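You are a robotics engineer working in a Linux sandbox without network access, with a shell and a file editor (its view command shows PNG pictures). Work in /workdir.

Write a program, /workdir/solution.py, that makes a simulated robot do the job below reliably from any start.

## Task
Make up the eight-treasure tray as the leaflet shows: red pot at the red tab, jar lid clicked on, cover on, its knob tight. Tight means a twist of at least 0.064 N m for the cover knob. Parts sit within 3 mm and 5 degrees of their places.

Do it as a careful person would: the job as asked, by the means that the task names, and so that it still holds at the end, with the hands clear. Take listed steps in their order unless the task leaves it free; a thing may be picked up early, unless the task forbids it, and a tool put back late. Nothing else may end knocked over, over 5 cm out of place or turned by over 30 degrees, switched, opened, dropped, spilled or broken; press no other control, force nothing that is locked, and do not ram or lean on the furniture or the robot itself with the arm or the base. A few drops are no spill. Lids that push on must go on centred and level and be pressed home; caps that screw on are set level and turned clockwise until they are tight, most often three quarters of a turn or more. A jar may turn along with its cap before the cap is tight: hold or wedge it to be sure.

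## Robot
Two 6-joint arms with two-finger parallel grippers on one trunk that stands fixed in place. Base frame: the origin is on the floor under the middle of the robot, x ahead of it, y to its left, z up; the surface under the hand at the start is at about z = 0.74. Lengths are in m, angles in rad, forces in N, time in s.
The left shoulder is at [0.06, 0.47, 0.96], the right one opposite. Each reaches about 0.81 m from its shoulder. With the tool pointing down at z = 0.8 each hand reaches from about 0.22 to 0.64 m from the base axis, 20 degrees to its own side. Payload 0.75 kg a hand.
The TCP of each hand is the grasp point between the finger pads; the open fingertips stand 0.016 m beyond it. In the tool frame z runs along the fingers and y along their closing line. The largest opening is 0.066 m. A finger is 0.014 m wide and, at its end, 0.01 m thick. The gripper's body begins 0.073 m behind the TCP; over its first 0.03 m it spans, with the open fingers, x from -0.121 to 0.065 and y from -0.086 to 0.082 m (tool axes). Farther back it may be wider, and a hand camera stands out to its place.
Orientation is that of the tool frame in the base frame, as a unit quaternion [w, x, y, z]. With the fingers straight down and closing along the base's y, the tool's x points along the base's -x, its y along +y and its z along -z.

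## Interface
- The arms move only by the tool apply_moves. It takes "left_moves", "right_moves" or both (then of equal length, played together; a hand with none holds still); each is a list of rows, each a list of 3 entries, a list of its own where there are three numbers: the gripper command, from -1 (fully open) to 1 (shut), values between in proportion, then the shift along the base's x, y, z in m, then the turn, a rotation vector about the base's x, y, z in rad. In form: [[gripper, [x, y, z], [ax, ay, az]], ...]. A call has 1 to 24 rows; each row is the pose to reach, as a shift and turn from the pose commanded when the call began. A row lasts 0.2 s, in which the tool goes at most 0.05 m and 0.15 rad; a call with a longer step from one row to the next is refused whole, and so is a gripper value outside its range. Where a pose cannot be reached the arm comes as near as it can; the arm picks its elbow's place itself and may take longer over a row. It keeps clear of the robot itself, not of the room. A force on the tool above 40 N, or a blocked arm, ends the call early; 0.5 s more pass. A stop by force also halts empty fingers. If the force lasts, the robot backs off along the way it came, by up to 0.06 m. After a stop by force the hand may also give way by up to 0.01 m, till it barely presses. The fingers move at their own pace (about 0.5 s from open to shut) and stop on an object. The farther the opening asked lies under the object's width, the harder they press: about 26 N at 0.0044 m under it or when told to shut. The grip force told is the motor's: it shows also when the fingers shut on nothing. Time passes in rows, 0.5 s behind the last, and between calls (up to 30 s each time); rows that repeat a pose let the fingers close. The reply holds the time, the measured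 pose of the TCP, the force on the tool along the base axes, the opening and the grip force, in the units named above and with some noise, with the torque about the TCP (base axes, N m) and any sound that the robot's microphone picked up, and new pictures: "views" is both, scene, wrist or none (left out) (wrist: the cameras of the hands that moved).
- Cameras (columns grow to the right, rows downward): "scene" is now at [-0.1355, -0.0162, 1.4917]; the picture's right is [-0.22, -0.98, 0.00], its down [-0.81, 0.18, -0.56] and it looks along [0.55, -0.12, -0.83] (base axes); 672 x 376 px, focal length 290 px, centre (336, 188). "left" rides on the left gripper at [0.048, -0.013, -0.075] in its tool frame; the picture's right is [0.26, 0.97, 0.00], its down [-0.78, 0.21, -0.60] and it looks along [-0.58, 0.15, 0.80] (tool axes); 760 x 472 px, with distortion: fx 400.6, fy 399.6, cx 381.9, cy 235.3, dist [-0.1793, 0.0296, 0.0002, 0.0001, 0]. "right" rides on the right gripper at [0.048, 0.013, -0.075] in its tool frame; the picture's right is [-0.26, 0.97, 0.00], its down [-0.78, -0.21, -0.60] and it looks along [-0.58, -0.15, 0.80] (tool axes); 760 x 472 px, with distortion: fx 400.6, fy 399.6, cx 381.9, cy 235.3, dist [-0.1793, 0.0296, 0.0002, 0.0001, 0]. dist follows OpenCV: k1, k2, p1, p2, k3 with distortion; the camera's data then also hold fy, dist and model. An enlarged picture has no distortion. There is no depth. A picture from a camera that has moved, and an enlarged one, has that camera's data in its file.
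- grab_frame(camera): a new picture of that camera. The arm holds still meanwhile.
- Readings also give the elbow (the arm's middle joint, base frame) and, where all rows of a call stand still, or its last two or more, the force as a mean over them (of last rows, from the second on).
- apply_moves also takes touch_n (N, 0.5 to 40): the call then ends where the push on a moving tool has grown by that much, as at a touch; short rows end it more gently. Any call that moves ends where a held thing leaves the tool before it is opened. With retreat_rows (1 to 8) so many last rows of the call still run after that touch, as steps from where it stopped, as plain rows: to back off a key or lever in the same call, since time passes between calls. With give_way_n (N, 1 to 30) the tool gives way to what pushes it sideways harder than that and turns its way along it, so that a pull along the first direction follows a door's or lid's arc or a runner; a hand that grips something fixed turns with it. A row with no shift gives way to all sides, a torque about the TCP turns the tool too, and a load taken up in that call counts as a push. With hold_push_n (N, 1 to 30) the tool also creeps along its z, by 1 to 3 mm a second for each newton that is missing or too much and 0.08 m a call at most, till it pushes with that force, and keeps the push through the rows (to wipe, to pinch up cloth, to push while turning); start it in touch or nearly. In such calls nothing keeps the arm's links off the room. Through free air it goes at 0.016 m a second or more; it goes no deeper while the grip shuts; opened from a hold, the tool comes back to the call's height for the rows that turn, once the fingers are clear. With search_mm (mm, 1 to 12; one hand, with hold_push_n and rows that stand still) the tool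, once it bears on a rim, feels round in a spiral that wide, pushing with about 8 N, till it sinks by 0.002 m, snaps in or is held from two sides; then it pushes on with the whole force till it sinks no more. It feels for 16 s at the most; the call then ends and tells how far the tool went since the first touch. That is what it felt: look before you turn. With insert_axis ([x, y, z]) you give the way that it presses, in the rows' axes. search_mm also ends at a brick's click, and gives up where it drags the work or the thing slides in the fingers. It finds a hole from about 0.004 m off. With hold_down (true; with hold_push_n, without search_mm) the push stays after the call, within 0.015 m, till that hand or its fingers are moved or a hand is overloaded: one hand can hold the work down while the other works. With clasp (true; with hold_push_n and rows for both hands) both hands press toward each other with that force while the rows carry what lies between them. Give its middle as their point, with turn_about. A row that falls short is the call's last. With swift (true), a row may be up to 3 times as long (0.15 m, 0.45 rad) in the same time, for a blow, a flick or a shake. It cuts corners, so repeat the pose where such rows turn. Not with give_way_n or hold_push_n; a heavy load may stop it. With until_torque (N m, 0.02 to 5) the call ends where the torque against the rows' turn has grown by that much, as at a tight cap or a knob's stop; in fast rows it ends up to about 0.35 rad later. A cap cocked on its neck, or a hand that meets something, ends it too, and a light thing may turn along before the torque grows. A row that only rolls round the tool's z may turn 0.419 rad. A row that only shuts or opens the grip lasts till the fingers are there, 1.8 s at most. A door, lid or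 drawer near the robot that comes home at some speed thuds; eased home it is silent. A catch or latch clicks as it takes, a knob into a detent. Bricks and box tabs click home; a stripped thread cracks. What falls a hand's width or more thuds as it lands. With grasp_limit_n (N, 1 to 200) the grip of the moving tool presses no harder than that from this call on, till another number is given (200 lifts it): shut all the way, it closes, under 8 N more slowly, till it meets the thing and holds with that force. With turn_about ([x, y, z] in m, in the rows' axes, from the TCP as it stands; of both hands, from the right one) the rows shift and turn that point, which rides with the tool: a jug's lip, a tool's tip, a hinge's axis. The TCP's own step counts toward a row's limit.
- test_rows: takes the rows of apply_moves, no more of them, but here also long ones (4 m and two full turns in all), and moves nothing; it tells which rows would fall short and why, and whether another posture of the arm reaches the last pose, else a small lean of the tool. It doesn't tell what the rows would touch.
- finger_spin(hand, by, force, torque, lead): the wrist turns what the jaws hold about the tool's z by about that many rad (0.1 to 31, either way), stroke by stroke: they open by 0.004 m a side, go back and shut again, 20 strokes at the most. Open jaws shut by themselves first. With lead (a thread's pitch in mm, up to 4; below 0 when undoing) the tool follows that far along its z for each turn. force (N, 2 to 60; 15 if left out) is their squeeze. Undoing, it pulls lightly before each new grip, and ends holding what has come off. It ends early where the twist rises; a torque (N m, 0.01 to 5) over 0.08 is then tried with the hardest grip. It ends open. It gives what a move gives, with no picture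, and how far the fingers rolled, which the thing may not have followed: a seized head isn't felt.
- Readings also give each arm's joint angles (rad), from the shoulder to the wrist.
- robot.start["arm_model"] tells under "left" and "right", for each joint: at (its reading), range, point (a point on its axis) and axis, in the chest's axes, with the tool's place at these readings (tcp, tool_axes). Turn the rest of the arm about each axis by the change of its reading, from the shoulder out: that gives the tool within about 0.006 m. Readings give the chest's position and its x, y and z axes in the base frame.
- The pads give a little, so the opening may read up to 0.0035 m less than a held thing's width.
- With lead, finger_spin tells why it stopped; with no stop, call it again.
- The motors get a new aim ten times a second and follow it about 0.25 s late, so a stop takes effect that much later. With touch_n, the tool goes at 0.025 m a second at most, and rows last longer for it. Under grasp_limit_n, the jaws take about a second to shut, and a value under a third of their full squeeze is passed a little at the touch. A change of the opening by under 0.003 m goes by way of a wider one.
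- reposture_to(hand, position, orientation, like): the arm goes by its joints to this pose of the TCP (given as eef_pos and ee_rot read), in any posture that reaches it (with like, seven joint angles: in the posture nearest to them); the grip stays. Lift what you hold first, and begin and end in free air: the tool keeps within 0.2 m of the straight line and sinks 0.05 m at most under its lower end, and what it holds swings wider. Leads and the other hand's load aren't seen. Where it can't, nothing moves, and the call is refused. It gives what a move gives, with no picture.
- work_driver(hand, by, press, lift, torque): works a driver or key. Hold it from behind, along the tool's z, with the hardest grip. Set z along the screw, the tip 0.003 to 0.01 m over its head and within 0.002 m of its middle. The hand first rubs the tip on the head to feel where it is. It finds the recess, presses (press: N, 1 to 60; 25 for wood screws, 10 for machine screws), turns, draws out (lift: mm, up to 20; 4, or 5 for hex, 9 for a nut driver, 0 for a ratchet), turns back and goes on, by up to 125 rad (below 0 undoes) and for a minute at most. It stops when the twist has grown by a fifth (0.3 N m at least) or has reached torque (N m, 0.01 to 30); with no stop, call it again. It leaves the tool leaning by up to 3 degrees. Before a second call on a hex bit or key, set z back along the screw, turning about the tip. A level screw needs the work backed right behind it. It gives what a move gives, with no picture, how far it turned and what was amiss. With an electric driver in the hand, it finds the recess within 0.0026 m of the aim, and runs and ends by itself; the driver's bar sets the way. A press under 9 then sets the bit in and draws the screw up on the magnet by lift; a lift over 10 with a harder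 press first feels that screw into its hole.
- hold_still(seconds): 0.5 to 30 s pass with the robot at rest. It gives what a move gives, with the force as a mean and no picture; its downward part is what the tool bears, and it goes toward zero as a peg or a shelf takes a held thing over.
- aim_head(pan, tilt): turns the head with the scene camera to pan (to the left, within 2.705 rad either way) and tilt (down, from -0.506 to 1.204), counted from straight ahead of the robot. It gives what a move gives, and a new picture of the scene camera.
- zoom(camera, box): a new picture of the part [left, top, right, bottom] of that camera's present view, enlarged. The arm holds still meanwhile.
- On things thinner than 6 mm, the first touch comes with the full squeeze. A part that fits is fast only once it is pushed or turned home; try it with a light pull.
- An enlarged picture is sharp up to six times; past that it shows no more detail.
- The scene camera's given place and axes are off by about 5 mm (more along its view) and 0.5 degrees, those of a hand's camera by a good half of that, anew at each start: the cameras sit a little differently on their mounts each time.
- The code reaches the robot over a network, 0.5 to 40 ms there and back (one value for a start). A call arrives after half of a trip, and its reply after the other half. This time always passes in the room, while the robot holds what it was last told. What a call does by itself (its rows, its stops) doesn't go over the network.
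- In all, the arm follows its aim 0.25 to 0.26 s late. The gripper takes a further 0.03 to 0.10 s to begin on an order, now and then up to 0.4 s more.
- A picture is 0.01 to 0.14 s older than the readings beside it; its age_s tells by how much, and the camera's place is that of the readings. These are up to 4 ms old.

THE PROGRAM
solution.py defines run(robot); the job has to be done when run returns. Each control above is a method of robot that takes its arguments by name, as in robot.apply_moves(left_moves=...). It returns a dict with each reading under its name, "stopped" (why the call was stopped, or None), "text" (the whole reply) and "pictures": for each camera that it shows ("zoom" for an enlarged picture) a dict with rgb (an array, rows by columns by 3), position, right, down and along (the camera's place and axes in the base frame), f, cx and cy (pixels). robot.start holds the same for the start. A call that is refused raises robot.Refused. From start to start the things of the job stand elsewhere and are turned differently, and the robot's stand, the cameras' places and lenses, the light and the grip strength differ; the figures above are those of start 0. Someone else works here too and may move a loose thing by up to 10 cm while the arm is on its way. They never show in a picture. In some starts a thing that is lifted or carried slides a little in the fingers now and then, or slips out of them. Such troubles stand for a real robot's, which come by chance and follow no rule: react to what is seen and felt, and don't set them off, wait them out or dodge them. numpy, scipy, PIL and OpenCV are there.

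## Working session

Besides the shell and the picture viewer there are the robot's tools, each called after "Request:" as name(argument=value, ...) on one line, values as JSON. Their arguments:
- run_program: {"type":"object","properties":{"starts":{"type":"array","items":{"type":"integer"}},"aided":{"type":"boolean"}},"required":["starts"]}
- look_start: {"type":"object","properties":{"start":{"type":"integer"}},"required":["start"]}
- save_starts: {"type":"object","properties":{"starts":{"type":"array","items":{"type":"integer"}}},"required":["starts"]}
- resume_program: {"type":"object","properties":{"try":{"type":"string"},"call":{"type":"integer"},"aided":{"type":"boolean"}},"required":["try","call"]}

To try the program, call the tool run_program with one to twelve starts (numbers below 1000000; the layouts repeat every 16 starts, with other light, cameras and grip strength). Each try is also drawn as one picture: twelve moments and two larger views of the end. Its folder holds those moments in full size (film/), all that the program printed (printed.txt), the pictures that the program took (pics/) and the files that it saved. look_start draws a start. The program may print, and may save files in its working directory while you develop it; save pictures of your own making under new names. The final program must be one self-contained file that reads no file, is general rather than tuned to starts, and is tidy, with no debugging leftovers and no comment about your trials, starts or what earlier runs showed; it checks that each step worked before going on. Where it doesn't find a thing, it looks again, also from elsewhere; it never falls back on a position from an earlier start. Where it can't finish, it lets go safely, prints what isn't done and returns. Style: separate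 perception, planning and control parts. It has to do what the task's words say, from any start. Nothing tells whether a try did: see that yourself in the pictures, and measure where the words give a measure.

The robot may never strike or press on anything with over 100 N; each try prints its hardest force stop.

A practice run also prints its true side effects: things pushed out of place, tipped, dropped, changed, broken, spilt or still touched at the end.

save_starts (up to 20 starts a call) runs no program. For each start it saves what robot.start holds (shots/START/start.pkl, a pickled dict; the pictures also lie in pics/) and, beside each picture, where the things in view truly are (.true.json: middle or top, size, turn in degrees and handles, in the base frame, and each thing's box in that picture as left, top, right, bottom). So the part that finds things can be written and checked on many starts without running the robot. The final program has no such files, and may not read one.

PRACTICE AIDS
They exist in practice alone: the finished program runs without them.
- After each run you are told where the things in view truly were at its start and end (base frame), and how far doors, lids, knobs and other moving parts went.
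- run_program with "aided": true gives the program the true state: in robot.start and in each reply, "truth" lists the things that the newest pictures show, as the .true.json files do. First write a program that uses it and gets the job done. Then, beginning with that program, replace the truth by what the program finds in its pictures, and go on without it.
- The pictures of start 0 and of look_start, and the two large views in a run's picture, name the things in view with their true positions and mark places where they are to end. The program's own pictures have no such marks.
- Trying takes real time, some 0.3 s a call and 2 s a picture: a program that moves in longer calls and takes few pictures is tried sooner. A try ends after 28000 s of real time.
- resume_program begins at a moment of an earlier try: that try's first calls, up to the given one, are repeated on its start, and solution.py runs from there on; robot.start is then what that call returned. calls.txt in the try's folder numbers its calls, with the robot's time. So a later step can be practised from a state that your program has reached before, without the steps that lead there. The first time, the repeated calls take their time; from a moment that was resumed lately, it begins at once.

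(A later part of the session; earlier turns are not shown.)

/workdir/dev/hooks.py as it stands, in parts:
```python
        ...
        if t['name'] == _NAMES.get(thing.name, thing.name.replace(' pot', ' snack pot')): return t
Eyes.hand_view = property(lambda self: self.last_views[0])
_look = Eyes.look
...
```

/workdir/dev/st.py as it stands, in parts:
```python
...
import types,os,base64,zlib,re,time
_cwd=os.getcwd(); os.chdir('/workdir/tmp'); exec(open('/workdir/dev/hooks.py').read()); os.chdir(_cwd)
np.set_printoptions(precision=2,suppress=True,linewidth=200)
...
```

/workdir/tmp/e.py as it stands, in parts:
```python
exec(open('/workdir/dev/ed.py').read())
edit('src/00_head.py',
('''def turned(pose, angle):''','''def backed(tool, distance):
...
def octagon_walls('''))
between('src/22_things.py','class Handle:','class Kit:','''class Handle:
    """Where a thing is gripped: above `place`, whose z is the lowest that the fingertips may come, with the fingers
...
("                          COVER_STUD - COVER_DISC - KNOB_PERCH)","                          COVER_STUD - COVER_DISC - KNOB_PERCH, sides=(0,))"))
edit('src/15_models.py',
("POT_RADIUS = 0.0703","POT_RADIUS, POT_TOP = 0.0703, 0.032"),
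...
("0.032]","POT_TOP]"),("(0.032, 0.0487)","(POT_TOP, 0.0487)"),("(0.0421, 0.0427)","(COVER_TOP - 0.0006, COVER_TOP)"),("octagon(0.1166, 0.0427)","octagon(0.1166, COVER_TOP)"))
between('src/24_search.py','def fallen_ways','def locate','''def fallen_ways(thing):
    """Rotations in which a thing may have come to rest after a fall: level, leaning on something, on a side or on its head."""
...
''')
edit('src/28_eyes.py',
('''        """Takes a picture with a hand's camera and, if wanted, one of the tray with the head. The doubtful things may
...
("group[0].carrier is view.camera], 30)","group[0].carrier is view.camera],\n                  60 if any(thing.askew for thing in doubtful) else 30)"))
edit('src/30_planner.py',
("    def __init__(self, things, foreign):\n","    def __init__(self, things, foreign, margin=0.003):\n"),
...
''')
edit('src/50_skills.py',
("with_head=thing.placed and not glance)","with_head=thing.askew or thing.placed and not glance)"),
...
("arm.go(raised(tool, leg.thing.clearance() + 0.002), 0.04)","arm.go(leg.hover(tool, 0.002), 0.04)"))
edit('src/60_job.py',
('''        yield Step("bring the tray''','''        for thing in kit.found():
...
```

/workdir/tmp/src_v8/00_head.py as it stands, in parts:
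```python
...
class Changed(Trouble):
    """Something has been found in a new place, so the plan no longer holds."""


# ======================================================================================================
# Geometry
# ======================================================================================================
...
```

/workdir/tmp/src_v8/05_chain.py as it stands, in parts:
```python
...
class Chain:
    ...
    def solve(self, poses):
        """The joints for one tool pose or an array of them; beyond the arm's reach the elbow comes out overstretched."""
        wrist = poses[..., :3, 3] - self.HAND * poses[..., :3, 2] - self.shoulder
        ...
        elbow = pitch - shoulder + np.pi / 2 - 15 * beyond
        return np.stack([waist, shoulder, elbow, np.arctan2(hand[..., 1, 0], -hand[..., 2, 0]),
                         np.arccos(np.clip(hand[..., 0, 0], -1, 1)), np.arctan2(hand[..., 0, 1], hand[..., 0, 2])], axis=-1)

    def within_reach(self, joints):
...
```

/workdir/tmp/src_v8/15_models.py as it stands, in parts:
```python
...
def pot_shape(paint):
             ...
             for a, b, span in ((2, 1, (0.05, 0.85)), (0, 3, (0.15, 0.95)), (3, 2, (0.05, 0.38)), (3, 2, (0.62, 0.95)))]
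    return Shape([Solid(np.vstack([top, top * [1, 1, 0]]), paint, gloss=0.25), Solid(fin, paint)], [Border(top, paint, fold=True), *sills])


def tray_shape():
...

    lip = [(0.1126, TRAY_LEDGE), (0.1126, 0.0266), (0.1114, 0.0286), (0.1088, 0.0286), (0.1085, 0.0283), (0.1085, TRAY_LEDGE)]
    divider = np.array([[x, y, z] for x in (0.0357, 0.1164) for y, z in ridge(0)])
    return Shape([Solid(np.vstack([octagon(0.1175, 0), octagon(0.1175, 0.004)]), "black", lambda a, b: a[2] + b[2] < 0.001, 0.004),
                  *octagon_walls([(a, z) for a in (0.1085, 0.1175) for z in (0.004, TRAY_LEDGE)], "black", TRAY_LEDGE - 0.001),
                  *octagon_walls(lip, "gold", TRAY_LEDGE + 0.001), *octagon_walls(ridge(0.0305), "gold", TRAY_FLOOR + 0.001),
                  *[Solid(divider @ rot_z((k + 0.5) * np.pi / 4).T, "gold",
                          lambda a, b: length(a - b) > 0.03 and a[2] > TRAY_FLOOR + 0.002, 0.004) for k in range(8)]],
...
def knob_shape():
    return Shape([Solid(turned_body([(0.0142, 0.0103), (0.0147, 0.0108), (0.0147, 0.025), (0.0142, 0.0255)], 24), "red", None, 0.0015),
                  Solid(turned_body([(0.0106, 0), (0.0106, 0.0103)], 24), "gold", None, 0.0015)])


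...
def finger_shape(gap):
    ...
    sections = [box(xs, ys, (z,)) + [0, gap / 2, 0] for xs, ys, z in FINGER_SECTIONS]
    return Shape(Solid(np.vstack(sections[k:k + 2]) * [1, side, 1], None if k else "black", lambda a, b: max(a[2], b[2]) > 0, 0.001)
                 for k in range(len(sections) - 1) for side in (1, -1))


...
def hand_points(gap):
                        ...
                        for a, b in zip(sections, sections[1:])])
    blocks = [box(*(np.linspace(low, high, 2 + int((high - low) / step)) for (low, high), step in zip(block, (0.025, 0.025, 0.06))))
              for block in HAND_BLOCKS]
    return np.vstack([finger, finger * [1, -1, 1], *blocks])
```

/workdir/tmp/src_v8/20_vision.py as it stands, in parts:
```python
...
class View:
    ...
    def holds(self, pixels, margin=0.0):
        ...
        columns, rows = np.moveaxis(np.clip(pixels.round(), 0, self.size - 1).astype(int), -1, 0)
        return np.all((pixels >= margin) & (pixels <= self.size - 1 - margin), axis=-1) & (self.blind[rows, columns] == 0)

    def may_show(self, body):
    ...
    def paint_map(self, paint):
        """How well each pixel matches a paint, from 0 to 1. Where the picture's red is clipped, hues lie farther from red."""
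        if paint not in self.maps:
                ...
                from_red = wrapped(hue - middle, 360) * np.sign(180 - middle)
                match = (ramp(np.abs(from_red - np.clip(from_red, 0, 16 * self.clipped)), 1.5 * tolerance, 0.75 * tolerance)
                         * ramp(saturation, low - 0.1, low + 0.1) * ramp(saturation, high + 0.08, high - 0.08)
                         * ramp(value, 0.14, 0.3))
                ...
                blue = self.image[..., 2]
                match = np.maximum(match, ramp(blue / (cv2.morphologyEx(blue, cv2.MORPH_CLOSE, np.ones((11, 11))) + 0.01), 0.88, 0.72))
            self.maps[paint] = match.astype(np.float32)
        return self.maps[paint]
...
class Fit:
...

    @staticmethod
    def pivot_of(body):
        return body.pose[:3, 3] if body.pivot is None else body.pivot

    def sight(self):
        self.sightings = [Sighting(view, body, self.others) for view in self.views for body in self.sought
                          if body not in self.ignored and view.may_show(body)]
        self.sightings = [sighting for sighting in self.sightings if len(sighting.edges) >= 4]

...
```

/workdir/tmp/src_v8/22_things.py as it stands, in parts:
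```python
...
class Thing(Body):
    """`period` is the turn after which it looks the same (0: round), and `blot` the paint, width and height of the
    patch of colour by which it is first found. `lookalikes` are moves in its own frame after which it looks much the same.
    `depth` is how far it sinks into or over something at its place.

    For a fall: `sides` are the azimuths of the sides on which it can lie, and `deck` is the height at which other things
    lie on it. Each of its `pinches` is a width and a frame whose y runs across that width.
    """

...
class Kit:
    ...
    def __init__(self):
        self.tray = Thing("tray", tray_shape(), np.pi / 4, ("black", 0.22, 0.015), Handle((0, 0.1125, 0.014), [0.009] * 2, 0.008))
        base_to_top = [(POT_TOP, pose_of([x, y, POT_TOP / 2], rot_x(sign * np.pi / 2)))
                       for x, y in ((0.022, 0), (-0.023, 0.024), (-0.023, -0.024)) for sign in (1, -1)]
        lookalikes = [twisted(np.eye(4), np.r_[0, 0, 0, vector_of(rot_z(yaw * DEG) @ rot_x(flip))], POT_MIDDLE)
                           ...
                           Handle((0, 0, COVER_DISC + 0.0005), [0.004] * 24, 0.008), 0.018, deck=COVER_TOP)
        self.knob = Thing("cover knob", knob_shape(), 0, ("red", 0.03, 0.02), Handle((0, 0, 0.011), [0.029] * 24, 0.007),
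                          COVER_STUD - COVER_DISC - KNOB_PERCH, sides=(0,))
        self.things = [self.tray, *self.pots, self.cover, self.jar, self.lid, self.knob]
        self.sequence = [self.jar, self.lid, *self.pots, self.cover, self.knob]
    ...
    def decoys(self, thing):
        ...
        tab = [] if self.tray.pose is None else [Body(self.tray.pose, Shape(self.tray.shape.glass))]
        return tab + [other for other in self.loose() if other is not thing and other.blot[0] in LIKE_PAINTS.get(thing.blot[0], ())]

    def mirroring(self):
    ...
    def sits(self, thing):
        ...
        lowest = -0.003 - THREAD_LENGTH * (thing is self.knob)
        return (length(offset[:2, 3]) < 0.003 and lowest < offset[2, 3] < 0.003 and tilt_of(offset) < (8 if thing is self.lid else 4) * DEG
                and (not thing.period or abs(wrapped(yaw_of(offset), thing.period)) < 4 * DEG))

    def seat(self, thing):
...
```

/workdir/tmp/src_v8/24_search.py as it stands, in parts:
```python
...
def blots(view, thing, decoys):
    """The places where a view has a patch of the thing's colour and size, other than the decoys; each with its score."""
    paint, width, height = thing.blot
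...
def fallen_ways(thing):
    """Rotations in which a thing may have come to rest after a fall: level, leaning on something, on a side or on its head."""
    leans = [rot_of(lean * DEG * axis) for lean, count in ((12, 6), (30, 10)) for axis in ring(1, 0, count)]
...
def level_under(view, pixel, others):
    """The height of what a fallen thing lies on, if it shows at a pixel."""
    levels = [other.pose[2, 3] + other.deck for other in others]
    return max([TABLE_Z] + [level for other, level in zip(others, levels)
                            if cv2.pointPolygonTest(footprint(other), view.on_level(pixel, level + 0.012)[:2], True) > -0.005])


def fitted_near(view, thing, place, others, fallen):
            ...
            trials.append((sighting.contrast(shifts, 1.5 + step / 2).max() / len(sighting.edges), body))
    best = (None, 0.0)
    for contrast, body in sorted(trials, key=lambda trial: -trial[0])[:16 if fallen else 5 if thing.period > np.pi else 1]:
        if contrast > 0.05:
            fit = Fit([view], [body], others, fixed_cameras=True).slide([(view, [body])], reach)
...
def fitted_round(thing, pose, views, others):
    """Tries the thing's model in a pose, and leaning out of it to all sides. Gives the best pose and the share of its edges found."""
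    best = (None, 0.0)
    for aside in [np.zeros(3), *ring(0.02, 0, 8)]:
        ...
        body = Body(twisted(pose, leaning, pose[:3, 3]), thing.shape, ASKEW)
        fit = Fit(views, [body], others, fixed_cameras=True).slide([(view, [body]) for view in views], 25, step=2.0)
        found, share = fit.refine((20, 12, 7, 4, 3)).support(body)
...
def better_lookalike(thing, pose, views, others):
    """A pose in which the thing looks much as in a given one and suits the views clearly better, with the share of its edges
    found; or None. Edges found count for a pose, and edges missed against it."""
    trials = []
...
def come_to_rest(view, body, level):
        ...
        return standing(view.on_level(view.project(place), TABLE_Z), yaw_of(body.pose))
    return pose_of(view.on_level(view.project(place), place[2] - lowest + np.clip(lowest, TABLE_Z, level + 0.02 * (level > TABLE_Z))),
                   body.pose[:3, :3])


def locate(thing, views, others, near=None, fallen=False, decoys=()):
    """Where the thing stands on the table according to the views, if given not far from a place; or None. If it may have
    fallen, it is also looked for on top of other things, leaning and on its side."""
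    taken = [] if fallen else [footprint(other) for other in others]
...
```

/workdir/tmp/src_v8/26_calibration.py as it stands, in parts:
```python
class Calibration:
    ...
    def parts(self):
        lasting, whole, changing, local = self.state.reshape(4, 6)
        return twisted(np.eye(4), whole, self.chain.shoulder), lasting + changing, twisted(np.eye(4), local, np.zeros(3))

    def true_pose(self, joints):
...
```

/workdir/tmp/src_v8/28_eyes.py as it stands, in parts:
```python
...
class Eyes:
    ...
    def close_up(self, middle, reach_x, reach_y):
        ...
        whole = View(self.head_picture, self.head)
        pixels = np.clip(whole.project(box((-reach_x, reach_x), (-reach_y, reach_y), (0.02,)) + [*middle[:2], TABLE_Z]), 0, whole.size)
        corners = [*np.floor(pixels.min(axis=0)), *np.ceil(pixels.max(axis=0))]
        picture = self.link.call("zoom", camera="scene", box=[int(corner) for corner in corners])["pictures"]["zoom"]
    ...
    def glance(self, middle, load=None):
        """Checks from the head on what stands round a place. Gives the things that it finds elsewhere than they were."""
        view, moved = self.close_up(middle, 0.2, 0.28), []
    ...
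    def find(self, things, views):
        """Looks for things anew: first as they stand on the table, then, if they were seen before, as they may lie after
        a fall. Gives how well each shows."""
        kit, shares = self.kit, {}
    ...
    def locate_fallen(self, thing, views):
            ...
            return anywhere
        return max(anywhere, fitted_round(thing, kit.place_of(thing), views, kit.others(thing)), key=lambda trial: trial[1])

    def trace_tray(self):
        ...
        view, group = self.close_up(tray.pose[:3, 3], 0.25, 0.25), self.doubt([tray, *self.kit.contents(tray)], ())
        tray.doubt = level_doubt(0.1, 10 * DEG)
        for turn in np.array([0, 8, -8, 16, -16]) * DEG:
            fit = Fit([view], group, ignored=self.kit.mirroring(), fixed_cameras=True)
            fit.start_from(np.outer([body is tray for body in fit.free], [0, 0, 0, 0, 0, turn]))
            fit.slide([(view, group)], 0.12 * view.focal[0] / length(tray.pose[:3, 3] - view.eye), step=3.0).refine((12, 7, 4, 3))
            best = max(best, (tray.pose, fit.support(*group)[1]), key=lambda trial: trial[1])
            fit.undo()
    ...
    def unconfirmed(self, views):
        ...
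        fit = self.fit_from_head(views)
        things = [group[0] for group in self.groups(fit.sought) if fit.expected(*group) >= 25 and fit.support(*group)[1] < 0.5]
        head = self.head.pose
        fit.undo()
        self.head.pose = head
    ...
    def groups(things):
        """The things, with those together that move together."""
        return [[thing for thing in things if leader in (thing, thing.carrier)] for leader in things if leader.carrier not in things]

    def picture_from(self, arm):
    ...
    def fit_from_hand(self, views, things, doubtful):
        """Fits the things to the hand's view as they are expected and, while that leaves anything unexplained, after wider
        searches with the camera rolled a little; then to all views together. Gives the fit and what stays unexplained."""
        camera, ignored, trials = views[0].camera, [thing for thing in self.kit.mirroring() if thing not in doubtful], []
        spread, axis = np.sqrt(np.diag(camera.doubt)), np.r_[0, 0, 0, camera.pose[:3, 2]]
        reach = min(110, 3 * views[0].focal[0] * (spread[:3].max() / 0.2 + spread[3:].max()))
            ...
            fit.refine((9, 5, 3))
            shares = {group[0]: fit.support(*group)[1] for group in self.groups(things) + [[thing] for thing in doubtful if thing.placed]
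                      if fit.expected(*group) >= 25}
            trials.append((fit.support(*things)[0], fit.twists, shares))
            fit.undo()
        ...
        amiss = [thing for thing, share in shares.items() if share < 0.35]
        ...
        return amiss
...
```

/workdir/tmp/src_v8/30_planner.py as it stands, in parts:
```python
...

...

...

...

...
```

```bash
cd /workdir; cat > tmp/tidy1.py <<'EOF'
import sys; sys.path.insert(0,'dev'); from ed import *
edit('src/05_chain.py',
('''"""The joints for one tool pose or an array of them; beyond the arm's reach the elbow comes out overstretched."""''',
 '''"""The joints for one tool pose or an array of them; beyond reach the elbow comes out overstretched."""'''),
('''        return np.stack([waist, shoulder, elbow, np.arctan2(hand[..., 1, 0], -hand[..., 2, 0]),
                         np.arccos(np.clip(hand[..., 0, 0], -1, 1)), np.arctan2(hand[..., 0, 1], hand[..., 0, 2])], axis=-1)
''','''        hand_joints = [np.arctan2(hand[..., 1, 0], -hand[..., 2, 0]), np.arccos(np.clip(hand[..., 0, 0], -1, 1)),
                       np.arctan2(hand[..., 0, 1], hand[..., 0, 2])]
        return np.stack([waist, shoulder, elbow, *hand_joints], axis=-1)
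'''))
edit('src/15_models.py',
('''    return Shape([Solid(np.vstack([top, top * [1, 1, 0]]), paint, gloss=0.25), Solid(fin, paint)], [Border(top, paint, fold=True), *sills])
''','''    return Shape([Solid(np.vstack([top, top * [1, 1, 0]]), paint, gloss=0.25), Solid(fin, paint)],
                 [Border(top, paint, fold=True), *sills])
'''),
('''    lip = [(0.1126, TRAY_LEDGE), (0.1126, 0.0266), (0.1114, 0.0286), (0.1088, 0.0286), (0.1085, 0.0283), (0.1085, TRAY_LEDGE)]
''','''    floor = np.vstack([octagon(0.1175, 0), octagon(0.1175, 0.004)])
    wall = [(apothem, z) for apothem in (0.1085, 0.1175) for z in (0.004, TRAY_LEDGE)]
    lip = [(0.1126, TRAY_LEDGE), (0.1126, 0.0266), (0.1114, 0.0286),
           (0.1088, 0.0286), (0.1085, 0.0283), (0.1085, TRAY_LEDGE)]
'''),
('''    return Shape([Solid(np.vstack([octagon(0.1175, 0), octagon(0.1175, 0.004)]), "black", lambda a, b: a[2] + b[2] < 0.001, 0.004),
                  *octagon_walls([(a, z) for a in (0.1085, 0.1175) for z in (0.004, TRAY_LEDGE)], "black", TRAY_LEDGE - 0.001),
                  *octagon_walls(lip, "gold", TRAY_LEDGE + 0.001), *octagon_walls(ridge(0.0305), "gold", TRAY_FLOOR + 0.001),
''','''    return Shape([Solid(floor, "black", lambda a, b: a[2] + b[2] < 0.001, 0.004),
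                  *octagon_walls(wall, "black", TRAY_LEDGE - 0.001),
                  *octagon_walls(lip, "gold", TRAY_LEDGE + 0.001),
                  *octagon_walls(ridge(0.0305), "gold", TRAY_FLOOR + 0.001),
'''),
('''    return Shape([Solid(turned_body([(0.0142, 0.0103), (0.0147, 0.0108), (0.0147, 0.025), (0.0142, 0.0255)], 24), "red", None, 0.0015),
                  Solid(turned_body([(0.0106, 0), (0.0106, 0.0103)], 24), "gold", None, 0.0015)])
''','''    head = turned_body([(0.0142, 0.0103), (0.0147, 0.0108), (0.0147, 0.025), (0.0142, 0.0255)], 24)
    neck = turned_body([(0.0106, 0), (0.0106, 0.0103)], 24)
    return Shape([Solid(head, "red", None, 0.0015), Solid(neck, "gold", None, 0.0015)])
'''),
('''    return Shape(Solid(np.vstack(sections[k:k + 2]) * [1, side, 1], None if k else "black", lambda a, b: max(a[2], b[2]) > 0, 0.001)
''','''    return Shape(Solid(np.vstack(sections[k:k + 2]) * [1, side, 1], None if k else "black",
                       lambda a, b: max(a[2], b[2]) > 0, 0.001)
'''),
('''    blocks = [box(*(np.linspace(low, high, 2 + int((high - low) / step)) for (low, high), step in zip(block, (0.025, 0.025, 0.06))))
              for block in HAND_BLOCKS]
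''','''    blocks = [box(*(np.linspace(low, high, 2 + int((high - low) / step))
                    for (low, high), step in zip(block, (0.025, 0.025, 0.06)))) for block in HAND_BLOCKS]
'''))
edit('src/20_vision.py',
('''        return np.all((pixels >= margin) & (pixels <= self.size - 1 - margin), axis=-1) & (self.blind[rows, columns] == 0)
''','''        inside = np.all((pixels >= margin) & (pixels <= self.size - 1 - margin), axis=-1)
        return inside & (self.blind[rows, columns] == 0)
'''),
('''"""How well each pixel matches a paint, from 0 to 1. Where the picture's red is clipped, hues lie farther from red."""''',
 '''"""How well each pixel matches a paint, from 0 to 1. Where red is clipped, hues lie farther from red."""'''),
('''                match = (ramp(np.abs(from_red - np.clip(from_red, 0, 16 * self.clipped)), 1.5 * tolerance, 0.75 * tolerance)
''','''                off_hue = np.abs(from_red - np.clip(from_red, 0, 16 * self.clipped))
                match = (ramp(off_hue, 1.5 * tolerance, 0.75 * tolerance)
'''),
('''                match = np.maximum(match, ramp(blue / (cv2.morphologyEx(blue, cv2.MORPH_CLOSE, np.ones((11, 11))) + 0.01), 0.88, 0.72))
''','''                surroundings = cv2.morphologyEx(blue, cv2.MORPH_CLOSE, np.ones((11, 11)))
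                match = np.maximum(match, ramp(blue / (surroundings + 0.01), 0.88, 0.72))
'''))
edit('src/22_things.py',
('''    patch of colour by which it is first found. `lookalikes` are moves in its own frame after which it looks much the same.
    `depth` is how far it sinks into or over something at its place.

    For a fall: `sides` are the azimuths of the sides on which it can lie, and `deck` is the height at which other things
    lie on it. Each of its `pinches` is a width and a frame whose y runs across that width.
''','''    patch of colour by which it is first found. `lookalikes` are moves in its own frame after which it looks much the
    same. `depth` is how far it sinks into or over something at its place.

    For a fall: `sides` are the azimuths of the sides on which it can lie, and `deck` is the height at which other
    things lie on it. Each of its `pinches` is a width and a frame whose y runs across that width.
'''),
('''("black", 0.22, 0.015), Handle((0, 0.1125, 0.014), [0.009] * 2, 0.008))
''','''("black", 0.22, 0.015),
                          Handle((0, 0.1125, 0.014), [0.009] * 2, 0.008))
'''),
('''("red", 0.03, 0.02), Handle((0, 0, 0.011), [0.029] * 24, 0.007),
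                          COVER_STUD - COVER_DISC - KNOB_PERCH, sides=(0,))
''','''("red", 0.03, 0.02),
                          Handle((0, 0, 0.011), [0.029] * 24, 0.007), COVER_STUD - COVER_DISC - KNOB_PERCH, sides=(0,))
'''),
('''        return tab + [other for other in self.loose() if other is not thing and other.blot[0] in LIKE_PAINTS.get(thing.blot[0], ())]
''','''        paints = LIKE_PAINTS.get(thing.blot[0], ())
        return tab + [other for other in self.loose() if other is not thing and other.blot[0] in paints]
'''),
('''        return (length(offset[:2, 3]) < 0.003 and lowest < offset[2, 3] < 0.003 and tilt_of(offset) < (8 if thing is self.lid else 4) * DEG
''','''        return (length(offset[:2, 3]) < 0.003 and lowest < offset[2, 3] < 0.003
                and tilt_of(offset) < (8 if thing is self.lid else 4) * DEG
'''))
edit('src/24_search.py',
('''"""The places where a view has a patch of the thing's colour and size, other than the decoys; each with its score."""''',
 '''"""Score and place of each patch in a view that has the thing's colour and size, other than the decoys."""'''),
('''"""Rotations in which a thing may have come to rest after a fall: level, leaning on something, on a side or on its head."""''',
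 '''"""Rotations in which a thing may lie after a fall: level, leaning on something, on a side or on its head."""'''),
('''    levels = [other.pose[2, 3] + other.deck for other in others]
    return max([TABLE_Z] + [level for other, level in zip(others, levels)
                            if cv2.pointPolygonTest(footprint(other), view.on_level(pixel, level + 0.012)[:2], True) > -0.005])
''','''    levels = [TABLE_Z]
    for other in others:
        level = other.pose[2, 3] + other.deck
        if cv2.pointPolygonTest(footprint(other), view.on_level(pixel, level + 0.012)[:2], True) > -0.005:
            levels.append(level)
    return max(levels)
'''),
('''    best = (None, 0.0)
    for contrast, body in sorted(trials, key=lambda trial: -trial[0])[:16 if fallen else 5 if thing.period > np.pi else 1]:
''','''    best, count = (None, 0.0), 16 if fallen else 5 if thing.period > np.pi else 1
    for contrast, body in sorted(trials, key=lambda trial: -trial[0])[:count]:
'''),
('''"""Tries the thing's model in a pose, and leaning out of it to all sides. Gives the best pose and the share of its edges found."""''',
 '''"""Tries the thing's model in a pose, and leaning out of it to all sides. Gives the best pose and the share of its
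    edges found."""'''),
('''"""A pose in which the thing looks much as in a given one and suits the views clearly better, with the share of its edges
    found; or None. Edges''','''"""A pose in which the thing looks much as in a given one and suits the views clearly better, with the share of its
    edges found; or None. Edges'''),
('''    return pose_of(view.on_level(view.project(place), place[2] - lowest + np.clip(lowest, TABLE_Z, level + 0.02 * (level > TABLE_Z))),
                   body.pose[:3, :3])
''','''    height = place[2] - lowest + np.clip(lowest, TABLE_Z, level + 0.02 * (level > TABLE_Z))
    return pose_of(view.on_level(view.project(place), height), body.pose[:3, :3])
'''),
('''"""Where the thing stands on the table according to the views, if given not far from a place; or None. If it may have
    fallen, it is also looked for on top of other things, leaning and on its side."""''',
 '''"""Where the views show the thing standing on the table (or None), and the share of its edges found; with `near`,
    not far from that place. If it may have fallen, it is also looked for on other things, leaning and on its side."""'''))
edit('src/26_calibration.py',
('''        return twisted(np.eye(4), whole, self.chain.shoulder), lasting + changing, twisted(np.eye(4), local, np.zeros(3))
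''','''        return (twisted(np.eye(4), whole, self.chain.shoulder), lasting + changing,
                twisted(np.eye(4), local, np.zeros(3)))
'''))
edit('src/28_eyes.py',
('''        pixels = np.clip(whole.project(box((-reach_x, reach_x), (-reach_y, reach_y), (0.02,)) + [*middle[:2], TABLE_Z]), 0, whole.size)
''','''        area = box((-reach_x, reach_x), (-reach_y, reach_y), (0.02,)) + [*middle[:2], TABLE_Z]
        pixels = np.clip(whole.project(area), 0, whole.size)
'''),
('''"""Checks from the head on what stands round a place. Gives the things that it finds elsewhere than they were."""''',
 '''"""Checks from the head on what stands round a place. Gives the things that it finds moved."""'''),
('''"""Looks for things anew: first as they stand on the table, then, if they were seen before, as they may lie after
        a fall. Gives''','''"""Looks for things anew: first as they stand on the table, then, if they were seen before, as they may lie
        after a fall. Gives'''),
('''        return max(anywhere, fitted_round(thing, kit.place_of(thing), views, kit.others(thing)), key=lambda trial: trial[1])
''','''        in_place = fitted_round(thing, kit.place_of(thing), views, kit.others(thing))
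        return max(anywhere, in_place, key=lambda trial: trial[1])
'''),
('''        tray.doubt = level_doubt(0.1, 10 * DEG)
''','''        tray.doubt, reach = level_doubt(0.1, 10 * DEG), 0.12 * view.focal[0] / length(tray.pose[:3, 3] - view.eye)
'''),
('''            fit.slide([(view, group)], 0.12 * view.focal[0] / length(tray.pose[:3, 3] - view.eye), step=3.0).refine((12, 7, 4, 3))
''','''            fit.slide([(view, group)], reach, step=3.0).refine((12, 7, 4, 3))
'''),
('''        things = [group[0] for group in self.groups(fit.sought) if fit.expected(*group) >= 25 and fit.support(*group)[1] < 0.5]
''','''        things = [group[0] for group in self.groups(fit.sought)
                  if fit.expected(*group) >= 25 and fit.support(*group)[1] < 0.5]
'''),
('''        return [[thing for thing in things if leader in (thing, thing.carrier)] for leader in things if leader.carrier not in things]
''','''        leaders = [thing for thing in things if thing.carrier not in things]
        return [[thing for thing in things if leader in (thing, thing.carrier)] for leader in leaders]
'''),
('''"""Fits the things to the hand's view as they are expected and, while that leaves anything unexplained, after wider
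        searches with the camera rolled a little; then to all views together. Gives the fit and what stays unexplained."""
        camera, ignored, trials = views[0].camera, [thing for thing in self.kit.mirroring() if thing not in doubtful], []
''','''"""Fits the things to the views as they are expected and, while that leaves anything unexplained, after wider
        searches with the hand's camera rolled a little. Gives the things that stay unexplained."""
        camera, trials = views[0].camera, []
        ignored = [thing for thing in self.kit.mirroring() if thing not in doubtful]
        groups = self.groups(things) + [[thing] for thing in doubtful if thing.placed]
'''),
('''            shares = {group[0]: fit.support(*group)[1] for group in self.groups(things) + [[thing] for thing in doubtful if thing.placed]
                      if fit.expected(*group) >= 25}
''','''            shares = {group[0]: fit.support(*group)[1] for group in groups if fit.expected(*group) >= 25}
'''),
('''        self.fit = Fit(views''','''        Fit(views'''))
edit('src/30_planner.py',
('''        solids = [carry(thing.pose, solid.corners) for thing in things for solid in thing.shape.solids + thing.shape.glass]
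''','''        solids = [carry(thing.pose, solid.corners)
                  for thing in things for solid in thing.shape.solids + thing.shape.glass]
'''),
('''        self.tight, self.roomy, self.foreign = self.grown(heights, margin), self.grown(heights, 0.012), self.grown(foreign, 0.01)
''','''        self.tight, self.roomy = self.grown(heights, margin), self.grown(heights, 0.012)
        self.foreign = self.grown(foreign, 0.01)
'''),
('''        return cv2.dilate(np.where(heights > 0, heights + margin, -0.002), cv2.getStructuringElement(cv2.MORPH_ELLIPSE, (size, size)))
''','''        disc = cv2.getStructuringElement(cv2.MORPH_ELLIPSE, (size, size))
        return cv2.dilate(np.where(heights > 0, heights + margin, -0.002), disc)
'''),
('''            return pose_of(handle.place + (0.004 * np.cos(lean) + 0.005 * abs(np.sin(lean))) * UP - rotation @ PAD, rotation)
''','''            pads = handle.place + (0.004 * np.cos(lean) + 0.005 * abs(np.sin(lean))) * UP
            return pose_of(pads - rotation @ PAD, rotation)
'''),
('''                           + 0.5 * ramp(joints[..., 4], 0.7, 0.35) ** 2 + 0.25 * joints[..., 3] ** 2 + 0.02 * joints[..., 5] ** 2)
''','''                           + 0.5 * ramp(joints[..., 4], 0.7, 0.35) ** 2
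                           + 0.25 * joints[..., 3] ** 2 + 0.02 * joints[..., 5] ** 2)
'''),
('''"""The strain of tool poses, with more for coming near anything and for being like poses that brought trouble."""''',
 '''"""The strain of tool poses, with more for coming near anything and for being like ones that brought trouble."""'''),
('''            costs[possible] += np.where(tight > 0, np.inf, ramp(roomy, 0, 0.012) + 1.5 * np.sqrt(intruding) + 0.3 * intruding)
''','''            nearness = ramp(roomy, 0, 0.012) + 1.5 * np.sqrt(intruding) + 0.3 * intruding
            costs[possible] += np.where(tight > 0, np.inf, nearness)
'''),
('''"""The next leg of a thing's way to its place or, where the table is too crowded for any way, one that makes room."""''',
 '''"""The next leg of a thing's way to its place or, where the table is too crowded, one that makes room."""'''),
('''        site, (grips, widths), gap = self.site_without(thing, despite), self.grips(thing.handle), thing.handle.widest_gap
''','''        site, gap = self.site_without(thing, despite), thing.handle.widest_gap
        grips, widths = self.grips(thing.handle)
'''),
('''        options = []
        for y, yaw in enumerate(self.AZIMUTHS):
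''','''        options, at_worst = [], np.inf if kept_free is None else 4 * self.SPOT_COST
        for y, yaw in enumerate(self.AZIMUTHS):
'''),
('''.min(axis=(0, 2, 3), initial=np.inf if kept_free is None else 4 * self.SPOT_COST)''','''.min(axis=(0, 2, 3), initial=at_worst)'''),
('''"""The leg that sets a fallen thing upright on a free spot or, failing that, lays it down so that this can be done."""''',
 '''"""The leg that sets a fallen thing upright on a free spot or else lays it down so that this can be done."""'''),
('''            chosen = [g for g in np.flatnonzero((widths == width) & (slopes[:, 2] < -0.3) & (np.abs(slopes[:, 1]) < 0.65))
                      if self.gets_round(thing, poses[0], grips[g], gap)]
            for k, arm in enumerate(self.arms):
                costs[k][:, chosen] = self.costs(arm, poses[:, None] @ grips[chosen], gap, site) + 3 * slopes[chosen, 1] ** 2
''','''            from_above = np.flatnonzero((widths == width) & (slopes[:, 2] < -0.3) & (np.abs(slopes[:, 1]) < 0.65))
            chosen = [g for g in from_above if self.gets_round(thing, poses[0], grips[g], gap)]
            tools = poses[:, None] @ grips[chosen]
            for k, arm in enumerate(self.arms):
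                costs[k][:, chosen] = self.costs(arm, tools, gap, site) + 3 * slopes[chosen, 1] ** 2
'''),
('''        starts, ends = (carry(tool, hand_points(round(gap, 3))) for tool in (grip, inverse(pose) @ backed(pose @ grip, 0.08)))
''','''        points = hand_points(round(gap, 3))
        starts, ends = carry(grip, points), carry(inverse(pose) @ backed(pose @ grip, 0.08), points)
'''),
('''"""Some free poses of a thing that rests on the table in a given way, and the cost of the room that it has in each."""''',
 '''"""Some free poses of a thing that rests on the table in a given way, and the cost of the room in each."""'''),
('''        return np.array([standing(places[s], self.AZIMUTHS[y]) @ rest for s, y in free]).reshape(-1, 4, 4), room[tuple(free.T)]
''','''        poses = [standing(places[s], self.AZIMUTHS[y]) @ rest for s, y in free]
        return np.reshape(poses, (-1, 4, 4)), room[tuple(free.T)]
'''),
('''"""New, free places for a thing that rests in a given way, and the cost of the room that it has there in each azimuth."""''',
 '''"""New, free places for a thing that rests in a given way, and the cost of the room there in each azimuth."""'''),
('''        wanted &= np.linalg.norm((table_grid(Site.CELL) - carry(thing.pose, thing.handle.place))[..., :2], axis=-1) > 0.008
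        places = table_grid(Site.CELL)[wanted & (distance > 0.5 * np.linalg.norm(base, axis=1).max())][:, :2]
''','''        grid = table_grid(Site.CELL)[..., :2]
        wanted &= np.linalg.norm(grid - carry(thing.pose, thing.handle.place)[:2], axis=-1) > 0.008
        places = grid[wanted & (distance > 0.5 * np.linalg.norm(base, axis=1).max())]
'''),
('''        for share in (1.0, 0.7, 0.4):
            path = arm.chain.solve(np.array([twisted(pose, np.r_[0, 0, 0, share * tip], pose[:3, 3] - Chain.HAND * pose[:3, 2])
                                             for pose, tip in zip(poses, tips)]))
''','''        wrists = poses[:, :3, 3] - Chain.HAND * poses[:, :3, 2]
        for share in (1.0, 0.7, 0.4):
            path = arm.chain.solve(np.array([twisted(pose, np.r_[0, 0, 0, share * tip], wrist)
                                             for pose, tip, wrist in zip(poses, tips, wrists)]))
'''),
('''"""Runs of joint angles by which the tool goes up as far as needed, over everything on the way, and down to a pose."""''',
 '''"""Runs of joint angles by which the tool goes up as far as needed, over everything, and down to a pose."""'''),
('''            rise, fall = (arm.chain.within_reach(arm.calibration.joints_for(np.array(
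                [raised(pose, share * max(0, level - pose[2, 3])) for share in np.linspace(0, 1, 6)]))) for pose in (start, goal))
''','''            rise, fall = self.climb(arm, start, level), self.climb(arm, goal, level)
'''),
('''    @staticmethod
    def over_everything(''','''    @staticmethod
    def climb(arm, tool, level):
        """Joint angles by which the tool goes straight up from a pose to a level."""
        poses = [raised(tool, share * max(0, level - tool[2, 3])) for share in np.linspace(0, 1, 6)]
        return arm.chain.within_reach(arm.calibration.joints_for(np.array(poses)))

    @staticmethod
    def over_everything('''),
('''        view = tool @ pose_of([0.015, 0, -0.065])
        points = self.bulk(arm)
        return raised(view, max(0.0, self.site_without().depths(view[None], points)[1, 0], self.over_everything(view, points) - view[2, 3]))
''','''        view, points = tool @ pose_of([0.015, 0, -0.065]), self.bulk(arm)
        depth = self.site_without().depths(view[None], points)[1, 0]
        return raised(view, max(0.0, depth, self.over_everything(view, points) - view[2, 3]))
'''),
('''"""A pose from which a hand's camera sees a place of the table past the fingers; for a far place it leans outward."""''',
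 '''"""A pose from which a hand's camera sees a place past the fingers; for a far place it leans outward."""'''),
('''"""A shift of the tray that brings all its free places within easy reach and keeps it close to where it stood, and the
        things in its way."""''','''"""A shift of the tray that brings all its free places within easy reach and keeps it close to where it stood,
        and the things in its way."""'''),
('''            tight, roomy = Site(filled, 0 * self.eyes.foreign).depths(poses, hand_points(round(thing.handle.widest_gap, 3)))[:2]
''','''            points = hand_points(round(thing.handle.widest_gap, 3))
            tight, roomy = Site(filled, 0 * self.eyes.foreign).depths(poses, points)[:2]
'''),
('''                worst = max(min((self.strain(arm, shifted(poses, shift)) + near).min() for arm in self.arms) for poses, near in tools)
                outline = cv2.convexHull(self.swept(shift)[:, :2].astype(np.float32))
                in_way = [thing for thing in kit.loose() if shift.any() and cv2.intersectConvexConvex(outline, footprint(thing))[0] > 0]
                options.append((min(worst, 20) + 0.5 * shift.any() + 15 * length(shift) + 0.8 * len(in_way) + 3 * (away > 0.044), shift, in_way))
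''','''                worst = max(min((self.strain(arm, shifted(poses, shift)) + near).min() for arm in self.arms)
                            for poses, near in tools)
                outline = cv2.convexHull(self.swept(shift)[:, :2].astype(np.float32))
                in_way = [thing for thing in kit.loose()
                          if shift.any() and cv2.intersectConvexConvex(outline, footprint(thing))[0] > 0]
                effort = 0.5 * shift.any() + 15 * length(shift) + 0.8 * len(in_way) + 3 * (away > 0.044)
                options.append((min(worst, 20) + effort, shift, in_way))
'''),
('''        cells = np.clip((places - WORK_AREA[0]) / Eyes.FOREIGN_CELL, 0, np.array(self.eyes.foreign.shape) - 1).astype(int)
        return self.eyes.foreign[tuple(cells.T)].max() > 0.012
''','''        cells = np.clip((places - WORK_AREA[0]) / Eyes.FOREIGN_CELL, 0, np.array(self.eyes.foreign.shape) - 1)
        return self.eyes.foreign[tuple(cells.astype(int).T)].max() > 0.012
'''),
('''                costs = sum(self.costs(arm, shifted(tray.pose, way) @ poses, tray.handle.widest_gap, site) for way in (0 * shift, shift))
''','''                costs = sum(self.costs(arm, shifted(tray.pose, way) @ poses, tray.handle.widest_gap, site)
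                            for way in (0 * shift, shift))
'''),
('''"""The leg by which the knob on its stud is gripped for a stroke, and how far the hand can turn it from there."""''',
 '''"""The leg by which the knob on its stud is gripped for a stroke, and how far the hand can turn from there."""'''))
edit('src/40_arm.py',
('''        self.sounds += [line[len("heard:"):].strip() for line in reply["text"].splitlines() if line.startswith("heard:")]
''','''        lines = reply["text"].splitlines()
        self.sounds += [line.removeprefix("heard:").strip() for line in lines if line.startswith("heard:")]
'''),
('''        steps = np.maximum(np.linalg.norm(np.diff(places, axis=0), axis=1), 0.25 * np.abs(np.diff(path, axis=0)).max(axis=1))
''','''        steps = np.maximum(np.linalg.norm(np.diff(places, axis=0), axis=1),
                           0.25 * np.abs(np.diff(path, axis=0)).max(axis=1))
'''))
edit('src/50_skills.py',
('''"""Looks at a thing that may have moved a little, and makes sure that nothing round it has been put elsewhere. Where
        the hand misses what the head still sees, the arm may be wrong about itself. Gives what stays amiss."""''',
 '''"""Looks at a thing that may have moved a little, and makes sure that nothing round it has been put elsewhere.
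        Where the hand misses what the head still sees, the arm may be wrong about itself. Gives what stays amiss."""'''),
('''"""Lowers the load to a height, and works it round a little if it catches on an edge. Tells whether it got there."""''',
 '''"""Lowers the load to a height, working it round a little if it catches. Tells whether it got there."""'''),
('''        middle, way = carry(start, inverse(leg.grip)[:3, 3]), np.r_[pull - THREAD_PITCH * angle / (2 * np.pi) * UP, -angle * UP]
''','''        middle = carry(start, inverse(leg.grip)[:3, 3])
        way = np.r_[pull - THREAD_PITCH * angle / (2 * np.pi) * UP, -angle * UP]
'''),
('''"""Runs the knob down its stud until a whole turn brings it hardly any lower. The grip is so light that the fingers
        slip once''','''"""Runs the knob down its stud until a whole turn brings it hardly any lower. The grip is so light that the
        fingers slip once'''),
('''            self.turn(leg, swing, 0.12, force=1.5, pull=np.clip(0.3 * (home - self.kit.tray.pose[:3, 3]), -0.003, 0.003))
''','''            crept = self.kit.tray.pose[:3, 3] - home
            self.turn(leg, swing, 0.12, force=1.5, pull=np.clip(-0.3 * crept, -0.003, 0.003))
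'''),
('''            felt = felt + 1 if any(twist - friction > self.TIGHT_TWIST for twist in self.twists(leg, min(swing, 60 * DEG))) else 0
''','''            tight = any(twist - friction > self.TIGHT_TWIST for twist in self.twists(leg, min(swing, 60 * DEG)))
            felt = felt + 1 if tight else 0
'''))
edit('src/60_job.py',
('''            if tries[step.words] > self.MOST_TRIES or any(self.failures[thing] > self.MOST_FAILURES for thing in step.things):
''','''            hopeless = any(self.failures[thing] > self.MOST_FAILURES for thing in step.things)
            if hopeless or tries[step.words] > self.MOST_TRIES:
'''),
('''"""Looks for a thing with the hands, from one place after another, until it shows well; keeps what suits best."""''',
 '''"""Looks for a thing with the hands, from one place after another, until it shows well; keeps the best find."""'''),
('''            self.hands.move_to_spot(self.planner.route(thing, shifted(self.kit.place_of(thing), shift), self.planner.swept(shift)))
''','''            place = shifted(self.kit.place_of(thing), shift)
            self.hands.move_to_spot(self.planner.route(thing, place, kept_free=self.planner.swept(shift)))
'''),
('''"""Brings a thing to its place, or one step nearer to it. If there is no way, the tray's place is thought over."""''',
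 '''"""Brings a thing to its place, or one leg nearer. If there is no way, the tray's place is thought over."""'''))
EOF
python3 tmp/tidy1.py; awk 'length>120 {print FILENAME":"FNR": "$0}' src/*.py | cut -c5-; dev/mk.sh; cat dev/sim.py | head -80; cat dev/fl.py | head -60
```

```text
built
"""ideal execution of the whole job, to find dead ends of the planner: sim.py seed0 seed1"""
exec(open('/workdir/dev/p1.py').read().split("if __name__")[0])
class Fake:
    working=None
    def __init__(s,job,rng,log): s.j,s.rng,s.log=job,rng,log; s.n=0; s.when=rng.integers(0,14)
    def meddle(s,leg):
        s.n+=1
        if s.n-1!=s.when or leg.thing is s.j.kit.tray: return
        kit,pl,t=s.j.kit,s.j.planner,leg.thing; site=pl.site_without(t)
        for _ in range(200):
            a=s.rng.uniform(0,6.3); P=turned(shifted(t.pose,s.rng.uniform(.03,.1)*np.array([np.cos(a),np.sin(a),0])),s.rng.normal()*.3)
            pts=spread_over(carry(P,t.shape.hull.corners)); c=site.cells(pts[:,0],pts[:,1])
            if (site.roomy[c]<0).all() and (pl.bench[c]>0).all() and not site.taken[c].any(): t.pose=P; raise Changed(f'{t.name} moved to {P[:2,3].round(3)}')
    def move_to_spot(s,leg):
        s.meddle(leg); s.log.append(leg.thing.name[:3]+':'+desc(leg,0)); leg.thing.pose=turned(shifted(leg.spot,[*s.rng.normal(size=2)*.001,0]),s.rng.normal()*.03)
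    def move_into_tray(s,leg):
        s.meddle(leg); s.log.append(leg.thing.name[:3]+':'+desc(leg,0)); leg.thing.pose=turned(s.j.kit.place_of(leg.thing),leg.turn); leg.thing.placed=True
    def drag_tray(s,leg): s.log.append('drag %s'%(leg.spot-leg.thing.pose)[:2,3].round(3)); s.j.kit.put(leg.thing,shifted(leg.spot,[*s.rng.normal(size=2)*.0015,0]))
    def press_lid(s,leg): s.j.link.sounds.append('snap')
    def screw_on(s,leg,swing): s.log.append('screw %s %.0f'%(desc(leg,0),swing/DEG))
    def park(s): pass
    def get_clear(s): pass
for seed in range(int(sys.argv[1]),int(sys.argv[2])):
    rng=np.random.default_rng(seed); s=seed%16; kit,arms,pl=setup(s); t0=time.time(); log=[]
    if s==7: kit.knob.pose=standing([.666,-.411],0)
    E=rng.normal(size=2)*[.009,.006]
    for t in kit.things: t.pose=shifted(t.pose,[*E,0])
    pl.eyes.foreign=cv2.warpAffine(pl.eyes.foreign,np.array([[1,0,E[1]/.004],[0,1,E[0]/.004]]),pl.eyes.foreign.shape[::-1],flags=cv2.INTER_NEAREST); pl.bench[:]=0; pl.mark_bench()
    for a in arms: a.calibration.state[:12]=rng.normal(size=12)*Calibration.SPREAD[:12]*.7; a.calibration.state[6:8]+=E*.5
    job=Job.__new__(Job); job.link=types.SimpleNamespace(sounds=[]); job.kit,job.arms,job.planner=kit,arms,pl; job.eyes=pl.eyes; pl.eyes.survey=lambda:None; pl.eyes.unsure=set()
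    job.hands=Fake(job,rng,log); job.tray_shifted,job.tray_settled=np.zeros(3),None; job.ready=True; job.failures=collections.Counter(); job.knob_tight=False; job.MOST_TRIES=5
    print=lambda *a,**k: log.append('['+' '.join(map(str,a))+']')
    job.work(); del print
    print('FAIL' if job.steps_left() else 'ok',seed,'L%d'%s,(E*1e3).round(),'legs',job.hands.n,' '.join(log),'%.0fs'%(time.time()-t0),flush=True)
"""first looks benchmark"""
src=open('/workdir/dev/rp.py').read(); exec(src[:src.index("if __name__")])
tot=[]
for d in sorted(glob.glob('runs/02[2-9]_*')+glob.glob('runs/03*')):
    if d[5:8] in ('024','026'): continue
    for n in (1,2):
        try: r=replay(f'{d}/look{n:03d}.pkl')
        except FileNotFoundError: continue
        f=r.eyes.fit; s=f.support(*r.kit.found()); tot.append((s[0],len(r.amiss),r.dt))
        if len(r.amiss)>1 or s[1]<0.7: print(d[5:],n,line(r)[:200])
print(len(tot),np.sum(tot,axis=0))
```

```bash
cd /workdir; export OMP_NUM_THREADS=1 OPENBLAS_NUM_THREADS=1; cat > tmp/tidy2.py <<'EOF'
import sys; sys.path.insert(0,'dev'); from ed import *
edit('src/00_head.py',
('''    """Something has been found in a new place, so the plan no longer holds."""
''','''    """Something has been found in a new place, so the plan no longer holds."""


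SETBACKS = (Trouble, ArithmeticError, ValueError, cv2.error)  # a fit or a plan can also fail by its numbers
'''))
edit('src/60_job.py',
('''            except Trouble as trouble:
                print(f"Could not {step''','''            except SETBACKS as trouble:
                print(f"Could not {step'''),
('''            except Trouble as trouble:
                print(f"Could not clear''','''            except SETBACKS as trouble:
                print(f"Could not clear'''))
edit('src/50_skills.py',
('''        if arm.load and not arm.holding:
            arm.load.pose = None
        if not arm.holding or arm.load is self.kit.tray:
            arm.load = None
''','''        if arm.load is self.kit.tray:
            arm.load = None
        if not arm.holding:
            if arm.load:
                arm.load.pose, arm.load = None, None
'''))
edit('dev/hooks.py',
('''Eyes.hand_view =''','''_ffh, _refine = Eyes.fit_from_hand, Fit.refine
_LASTFIT = [None]
def refine(self, *a, **k):
    _LASTFIT[0] = self; return _refine(self, *a, **k)
Fit.refine = refine
def ffh(self, *a):
    r = _ffh(self, *a); self.fit = _LASTFIT[0]; return r
Eyes.fit_from_hand = ffh
Eyes.hand_view ='''))
EOF
python3 tmp/tidy2.py; dev/mk.sh; grep -n "def get_clear" -A20 src/50_skills.py; cat dev/rp.py; head -12 dev/p1.py
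```

```text
built
296:    def get_clear(self):
297-        """After a trouble: puts down what the working hand still holds, lets go and parks the arm."""
298-        arm = self.working
299-        if arm is None:
300-            return
301-        self.planner.troubles.append(arm.tool)
302-        if arm.load is self.kit.tray:
303-            arm.load = None
304-        if not arm.holding:
305-            if arm.load:
306-                arm.load.pose, arm.load = None, None
307-            arm.set_gap(min(WIDEST_GAP, arm.gap + 0.016))
308-        arm.go(raised(arm.tool, max(0.0, TABLE_Z + 0.13 - arm.tool[2, 3])), 0.06, free=False)
309-        arm.swing_to(arm.chain.within_reach(arm.joints))
310-        if arm.load:
311-            self.put_down(self.planner.refuge(arm))
312-        self.park()
313-
314-    def unload(self):
315-        """The last resort: lowers what the working hand holds right where it is, and lets go when it bears."""
316-        arm = self.working
"""replay saved looks: rp.py run_dir [numbers]"""
exec(open('/workdir/dev/geo2.py').read())
import types,time,re
_NAMES = {'tray': 'lacquer tray', 'cover': 'tray cover'}
def mm(v): return np.round(np.asarray(v)*1e3,1)
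Eyes.hand_view = property(lambda self: self.last_views[0])
class FakeArm:
    tool=property(lambda s:s.calibration.true_pose(s.joints))
def replay(path,head=True,loosen=False):
    st=pickle.load(open(path,'rb')); p=dict(st['picture']); p['rgb']=cv2.imdecode(p['rgb'],1)
    s=int(re.search(r'start(\d+)',path).group(1))%16
    start=pickle.load(open(f'shots/{s}/start.pkl','rb'))
    kit=Kit()
    for t,P,pl in zip(kit.things,st['poses'],st['placed']): t.pose=P; t.placed=pl
    a=FakeArm(); a.side=st['side']; a.joints=st['joints']; a.gap=st['gap']; a.mount=st['mount']; a.hold=st['hold']
    a.chain=Chain(a.side,start)
    if 'shoulder' in st: a.chain.shoulder=st['shoulder']
    a.calibration=Calibration(a.chain); a.calibration.state,a.calibration.covariance,a.calibration.last_joints=[x.copy() for x in st['cal']]
    if loosen: a.calibration.loosen()
    by={t.name:t for t in kit.things}; a.load=by.get(st['load'])
    pics={a.side:p}; eyes=Eyes(types.SimpleNamespace(call=lambda *x,**k:{'pictures':pics}),kit)
    if 'zoom' in st:
        pics['zoom']=dict(st['zoom'],rgb=cv2.imdecode(st['zoom']['rgb'],1)); eyes.head=Body(st['head'][0],doubt=st['head'][1]); eyes.head_picture=dict(st['head'][2],rgb=np.full(st['head'][2]['rgb'],128,np.uint8))
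    before=a.tool; t0=time.time()
    amiss=eyes.look(a,*[by[n] for n in st['doubtful']],with_head='zoom' in st and head)
    truth={t['name']:t for t in st['truth'] or []}
    tr={t:truth.get(_NAMES.get(t.name,t.name.replace(' pot',' snack pot'))) for t in kit.things}
    return types.SimpleNamespace(st=st,kit=kit,arm=a,eyes=eyes,amiss=amiss,corr=twist_between(before,a.tool),dt=time.time()-t0,truth=tr,doubtful=[by[n] for n in st['doubtful']])
def centre(t):
    if t.name=='tray': return t.pose[:3,3]+0.008*t.pose[:3,0]+0.0155*UP
    return carry(t.pose,[0,0,{'seed jar':.0235,'jar lid':.006,'cover':.027,'cover knob':.013}.get(t.name,.0255)])
def line(r):
    f=r.eyes.fit; out='corr %s %s '%(mm(r.corr[:3]),np.round(r.corr[3:]/DEG,1))
    out+=' '.join('%s:%d/%d'%(t.name.replace('seed ','').replace('jar ','').replace('cover ','')[:3],f.support(t)[0],f.expected(t)) for t in r.kit.found() if f.expected(t)>10)
    L=r.arm.load
    if L and r.kit.tray in r.doubtful and r.truth[L] and r.truth[r.kit.tray]:
        out+=' RELERR %s'%mm((centre(L)-centre(r.kit.tray))-(np.array(r.truth[L]['centre'])-r.truth[r.kit.tray]['centre']))
    return out+(' AMISS %s'%[t.name for t in r.amiss] if r.amiss else '')+' %.1fs'%r.dt
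if __name__=='__main__':
    d=sys.argv[1]; ims=[]
    for path in ([f'runs/{d}/look{int(n):03d}.pkl' for n in sys.argv[2:]] or sorted(glob.glob(f'runs/{d}/look*.pkl'))):
        r=replay(path); print(path[-7:-4],r.st['load'] or '-',line(r))
        if sys.argv[2:]: ims.append(draw(r.eyes.hand_view,r.eyes.fit,1,False))
    if ims: tile(ims,'tmp/a.png',2,760,472)
exec(open('/workdir/dev/geo2.py').read())
import time,types
NAMES={'tray':'lacquer tray','cover':'tray cover'}
def setup(s):
    st=pickle.load(open(f'shots/{s}/start.pkl','rb')); link=types.SimpleNamespace(readings=st)
    arms=[Arm(link,h) for h in ('left','right')]; kit=Kit()
    poses,H,_=pickle.load(open(f'tmp/survey{s}.pkl','rb'))
    T={t['name']:t for t in json.load(open(f'shots/{s}/pics/000_scene.true.json'))['things']}
    E=np.median([P[:2,3]-T[n]['centre'][:2] for t,P in zip(kit.things,poses) if (n:=t.name.replace(' pot',' snack pot')) in T],axis=0)
    for t,P in zip(kit.things,poses): t.pose=shifted(P,[-E[0],-E[1],0])
    H=cv2.warpAffine(H,np.array([[1,0,-E[1]/.004],[0,1,-E[0]/.004]]),H.shape[::-1],flags=cv2.INTER_NEAREST)
    pl=Planner(kit,arms,types.SimpleNamespace(foreign=H)); pl.mark_bench()
```

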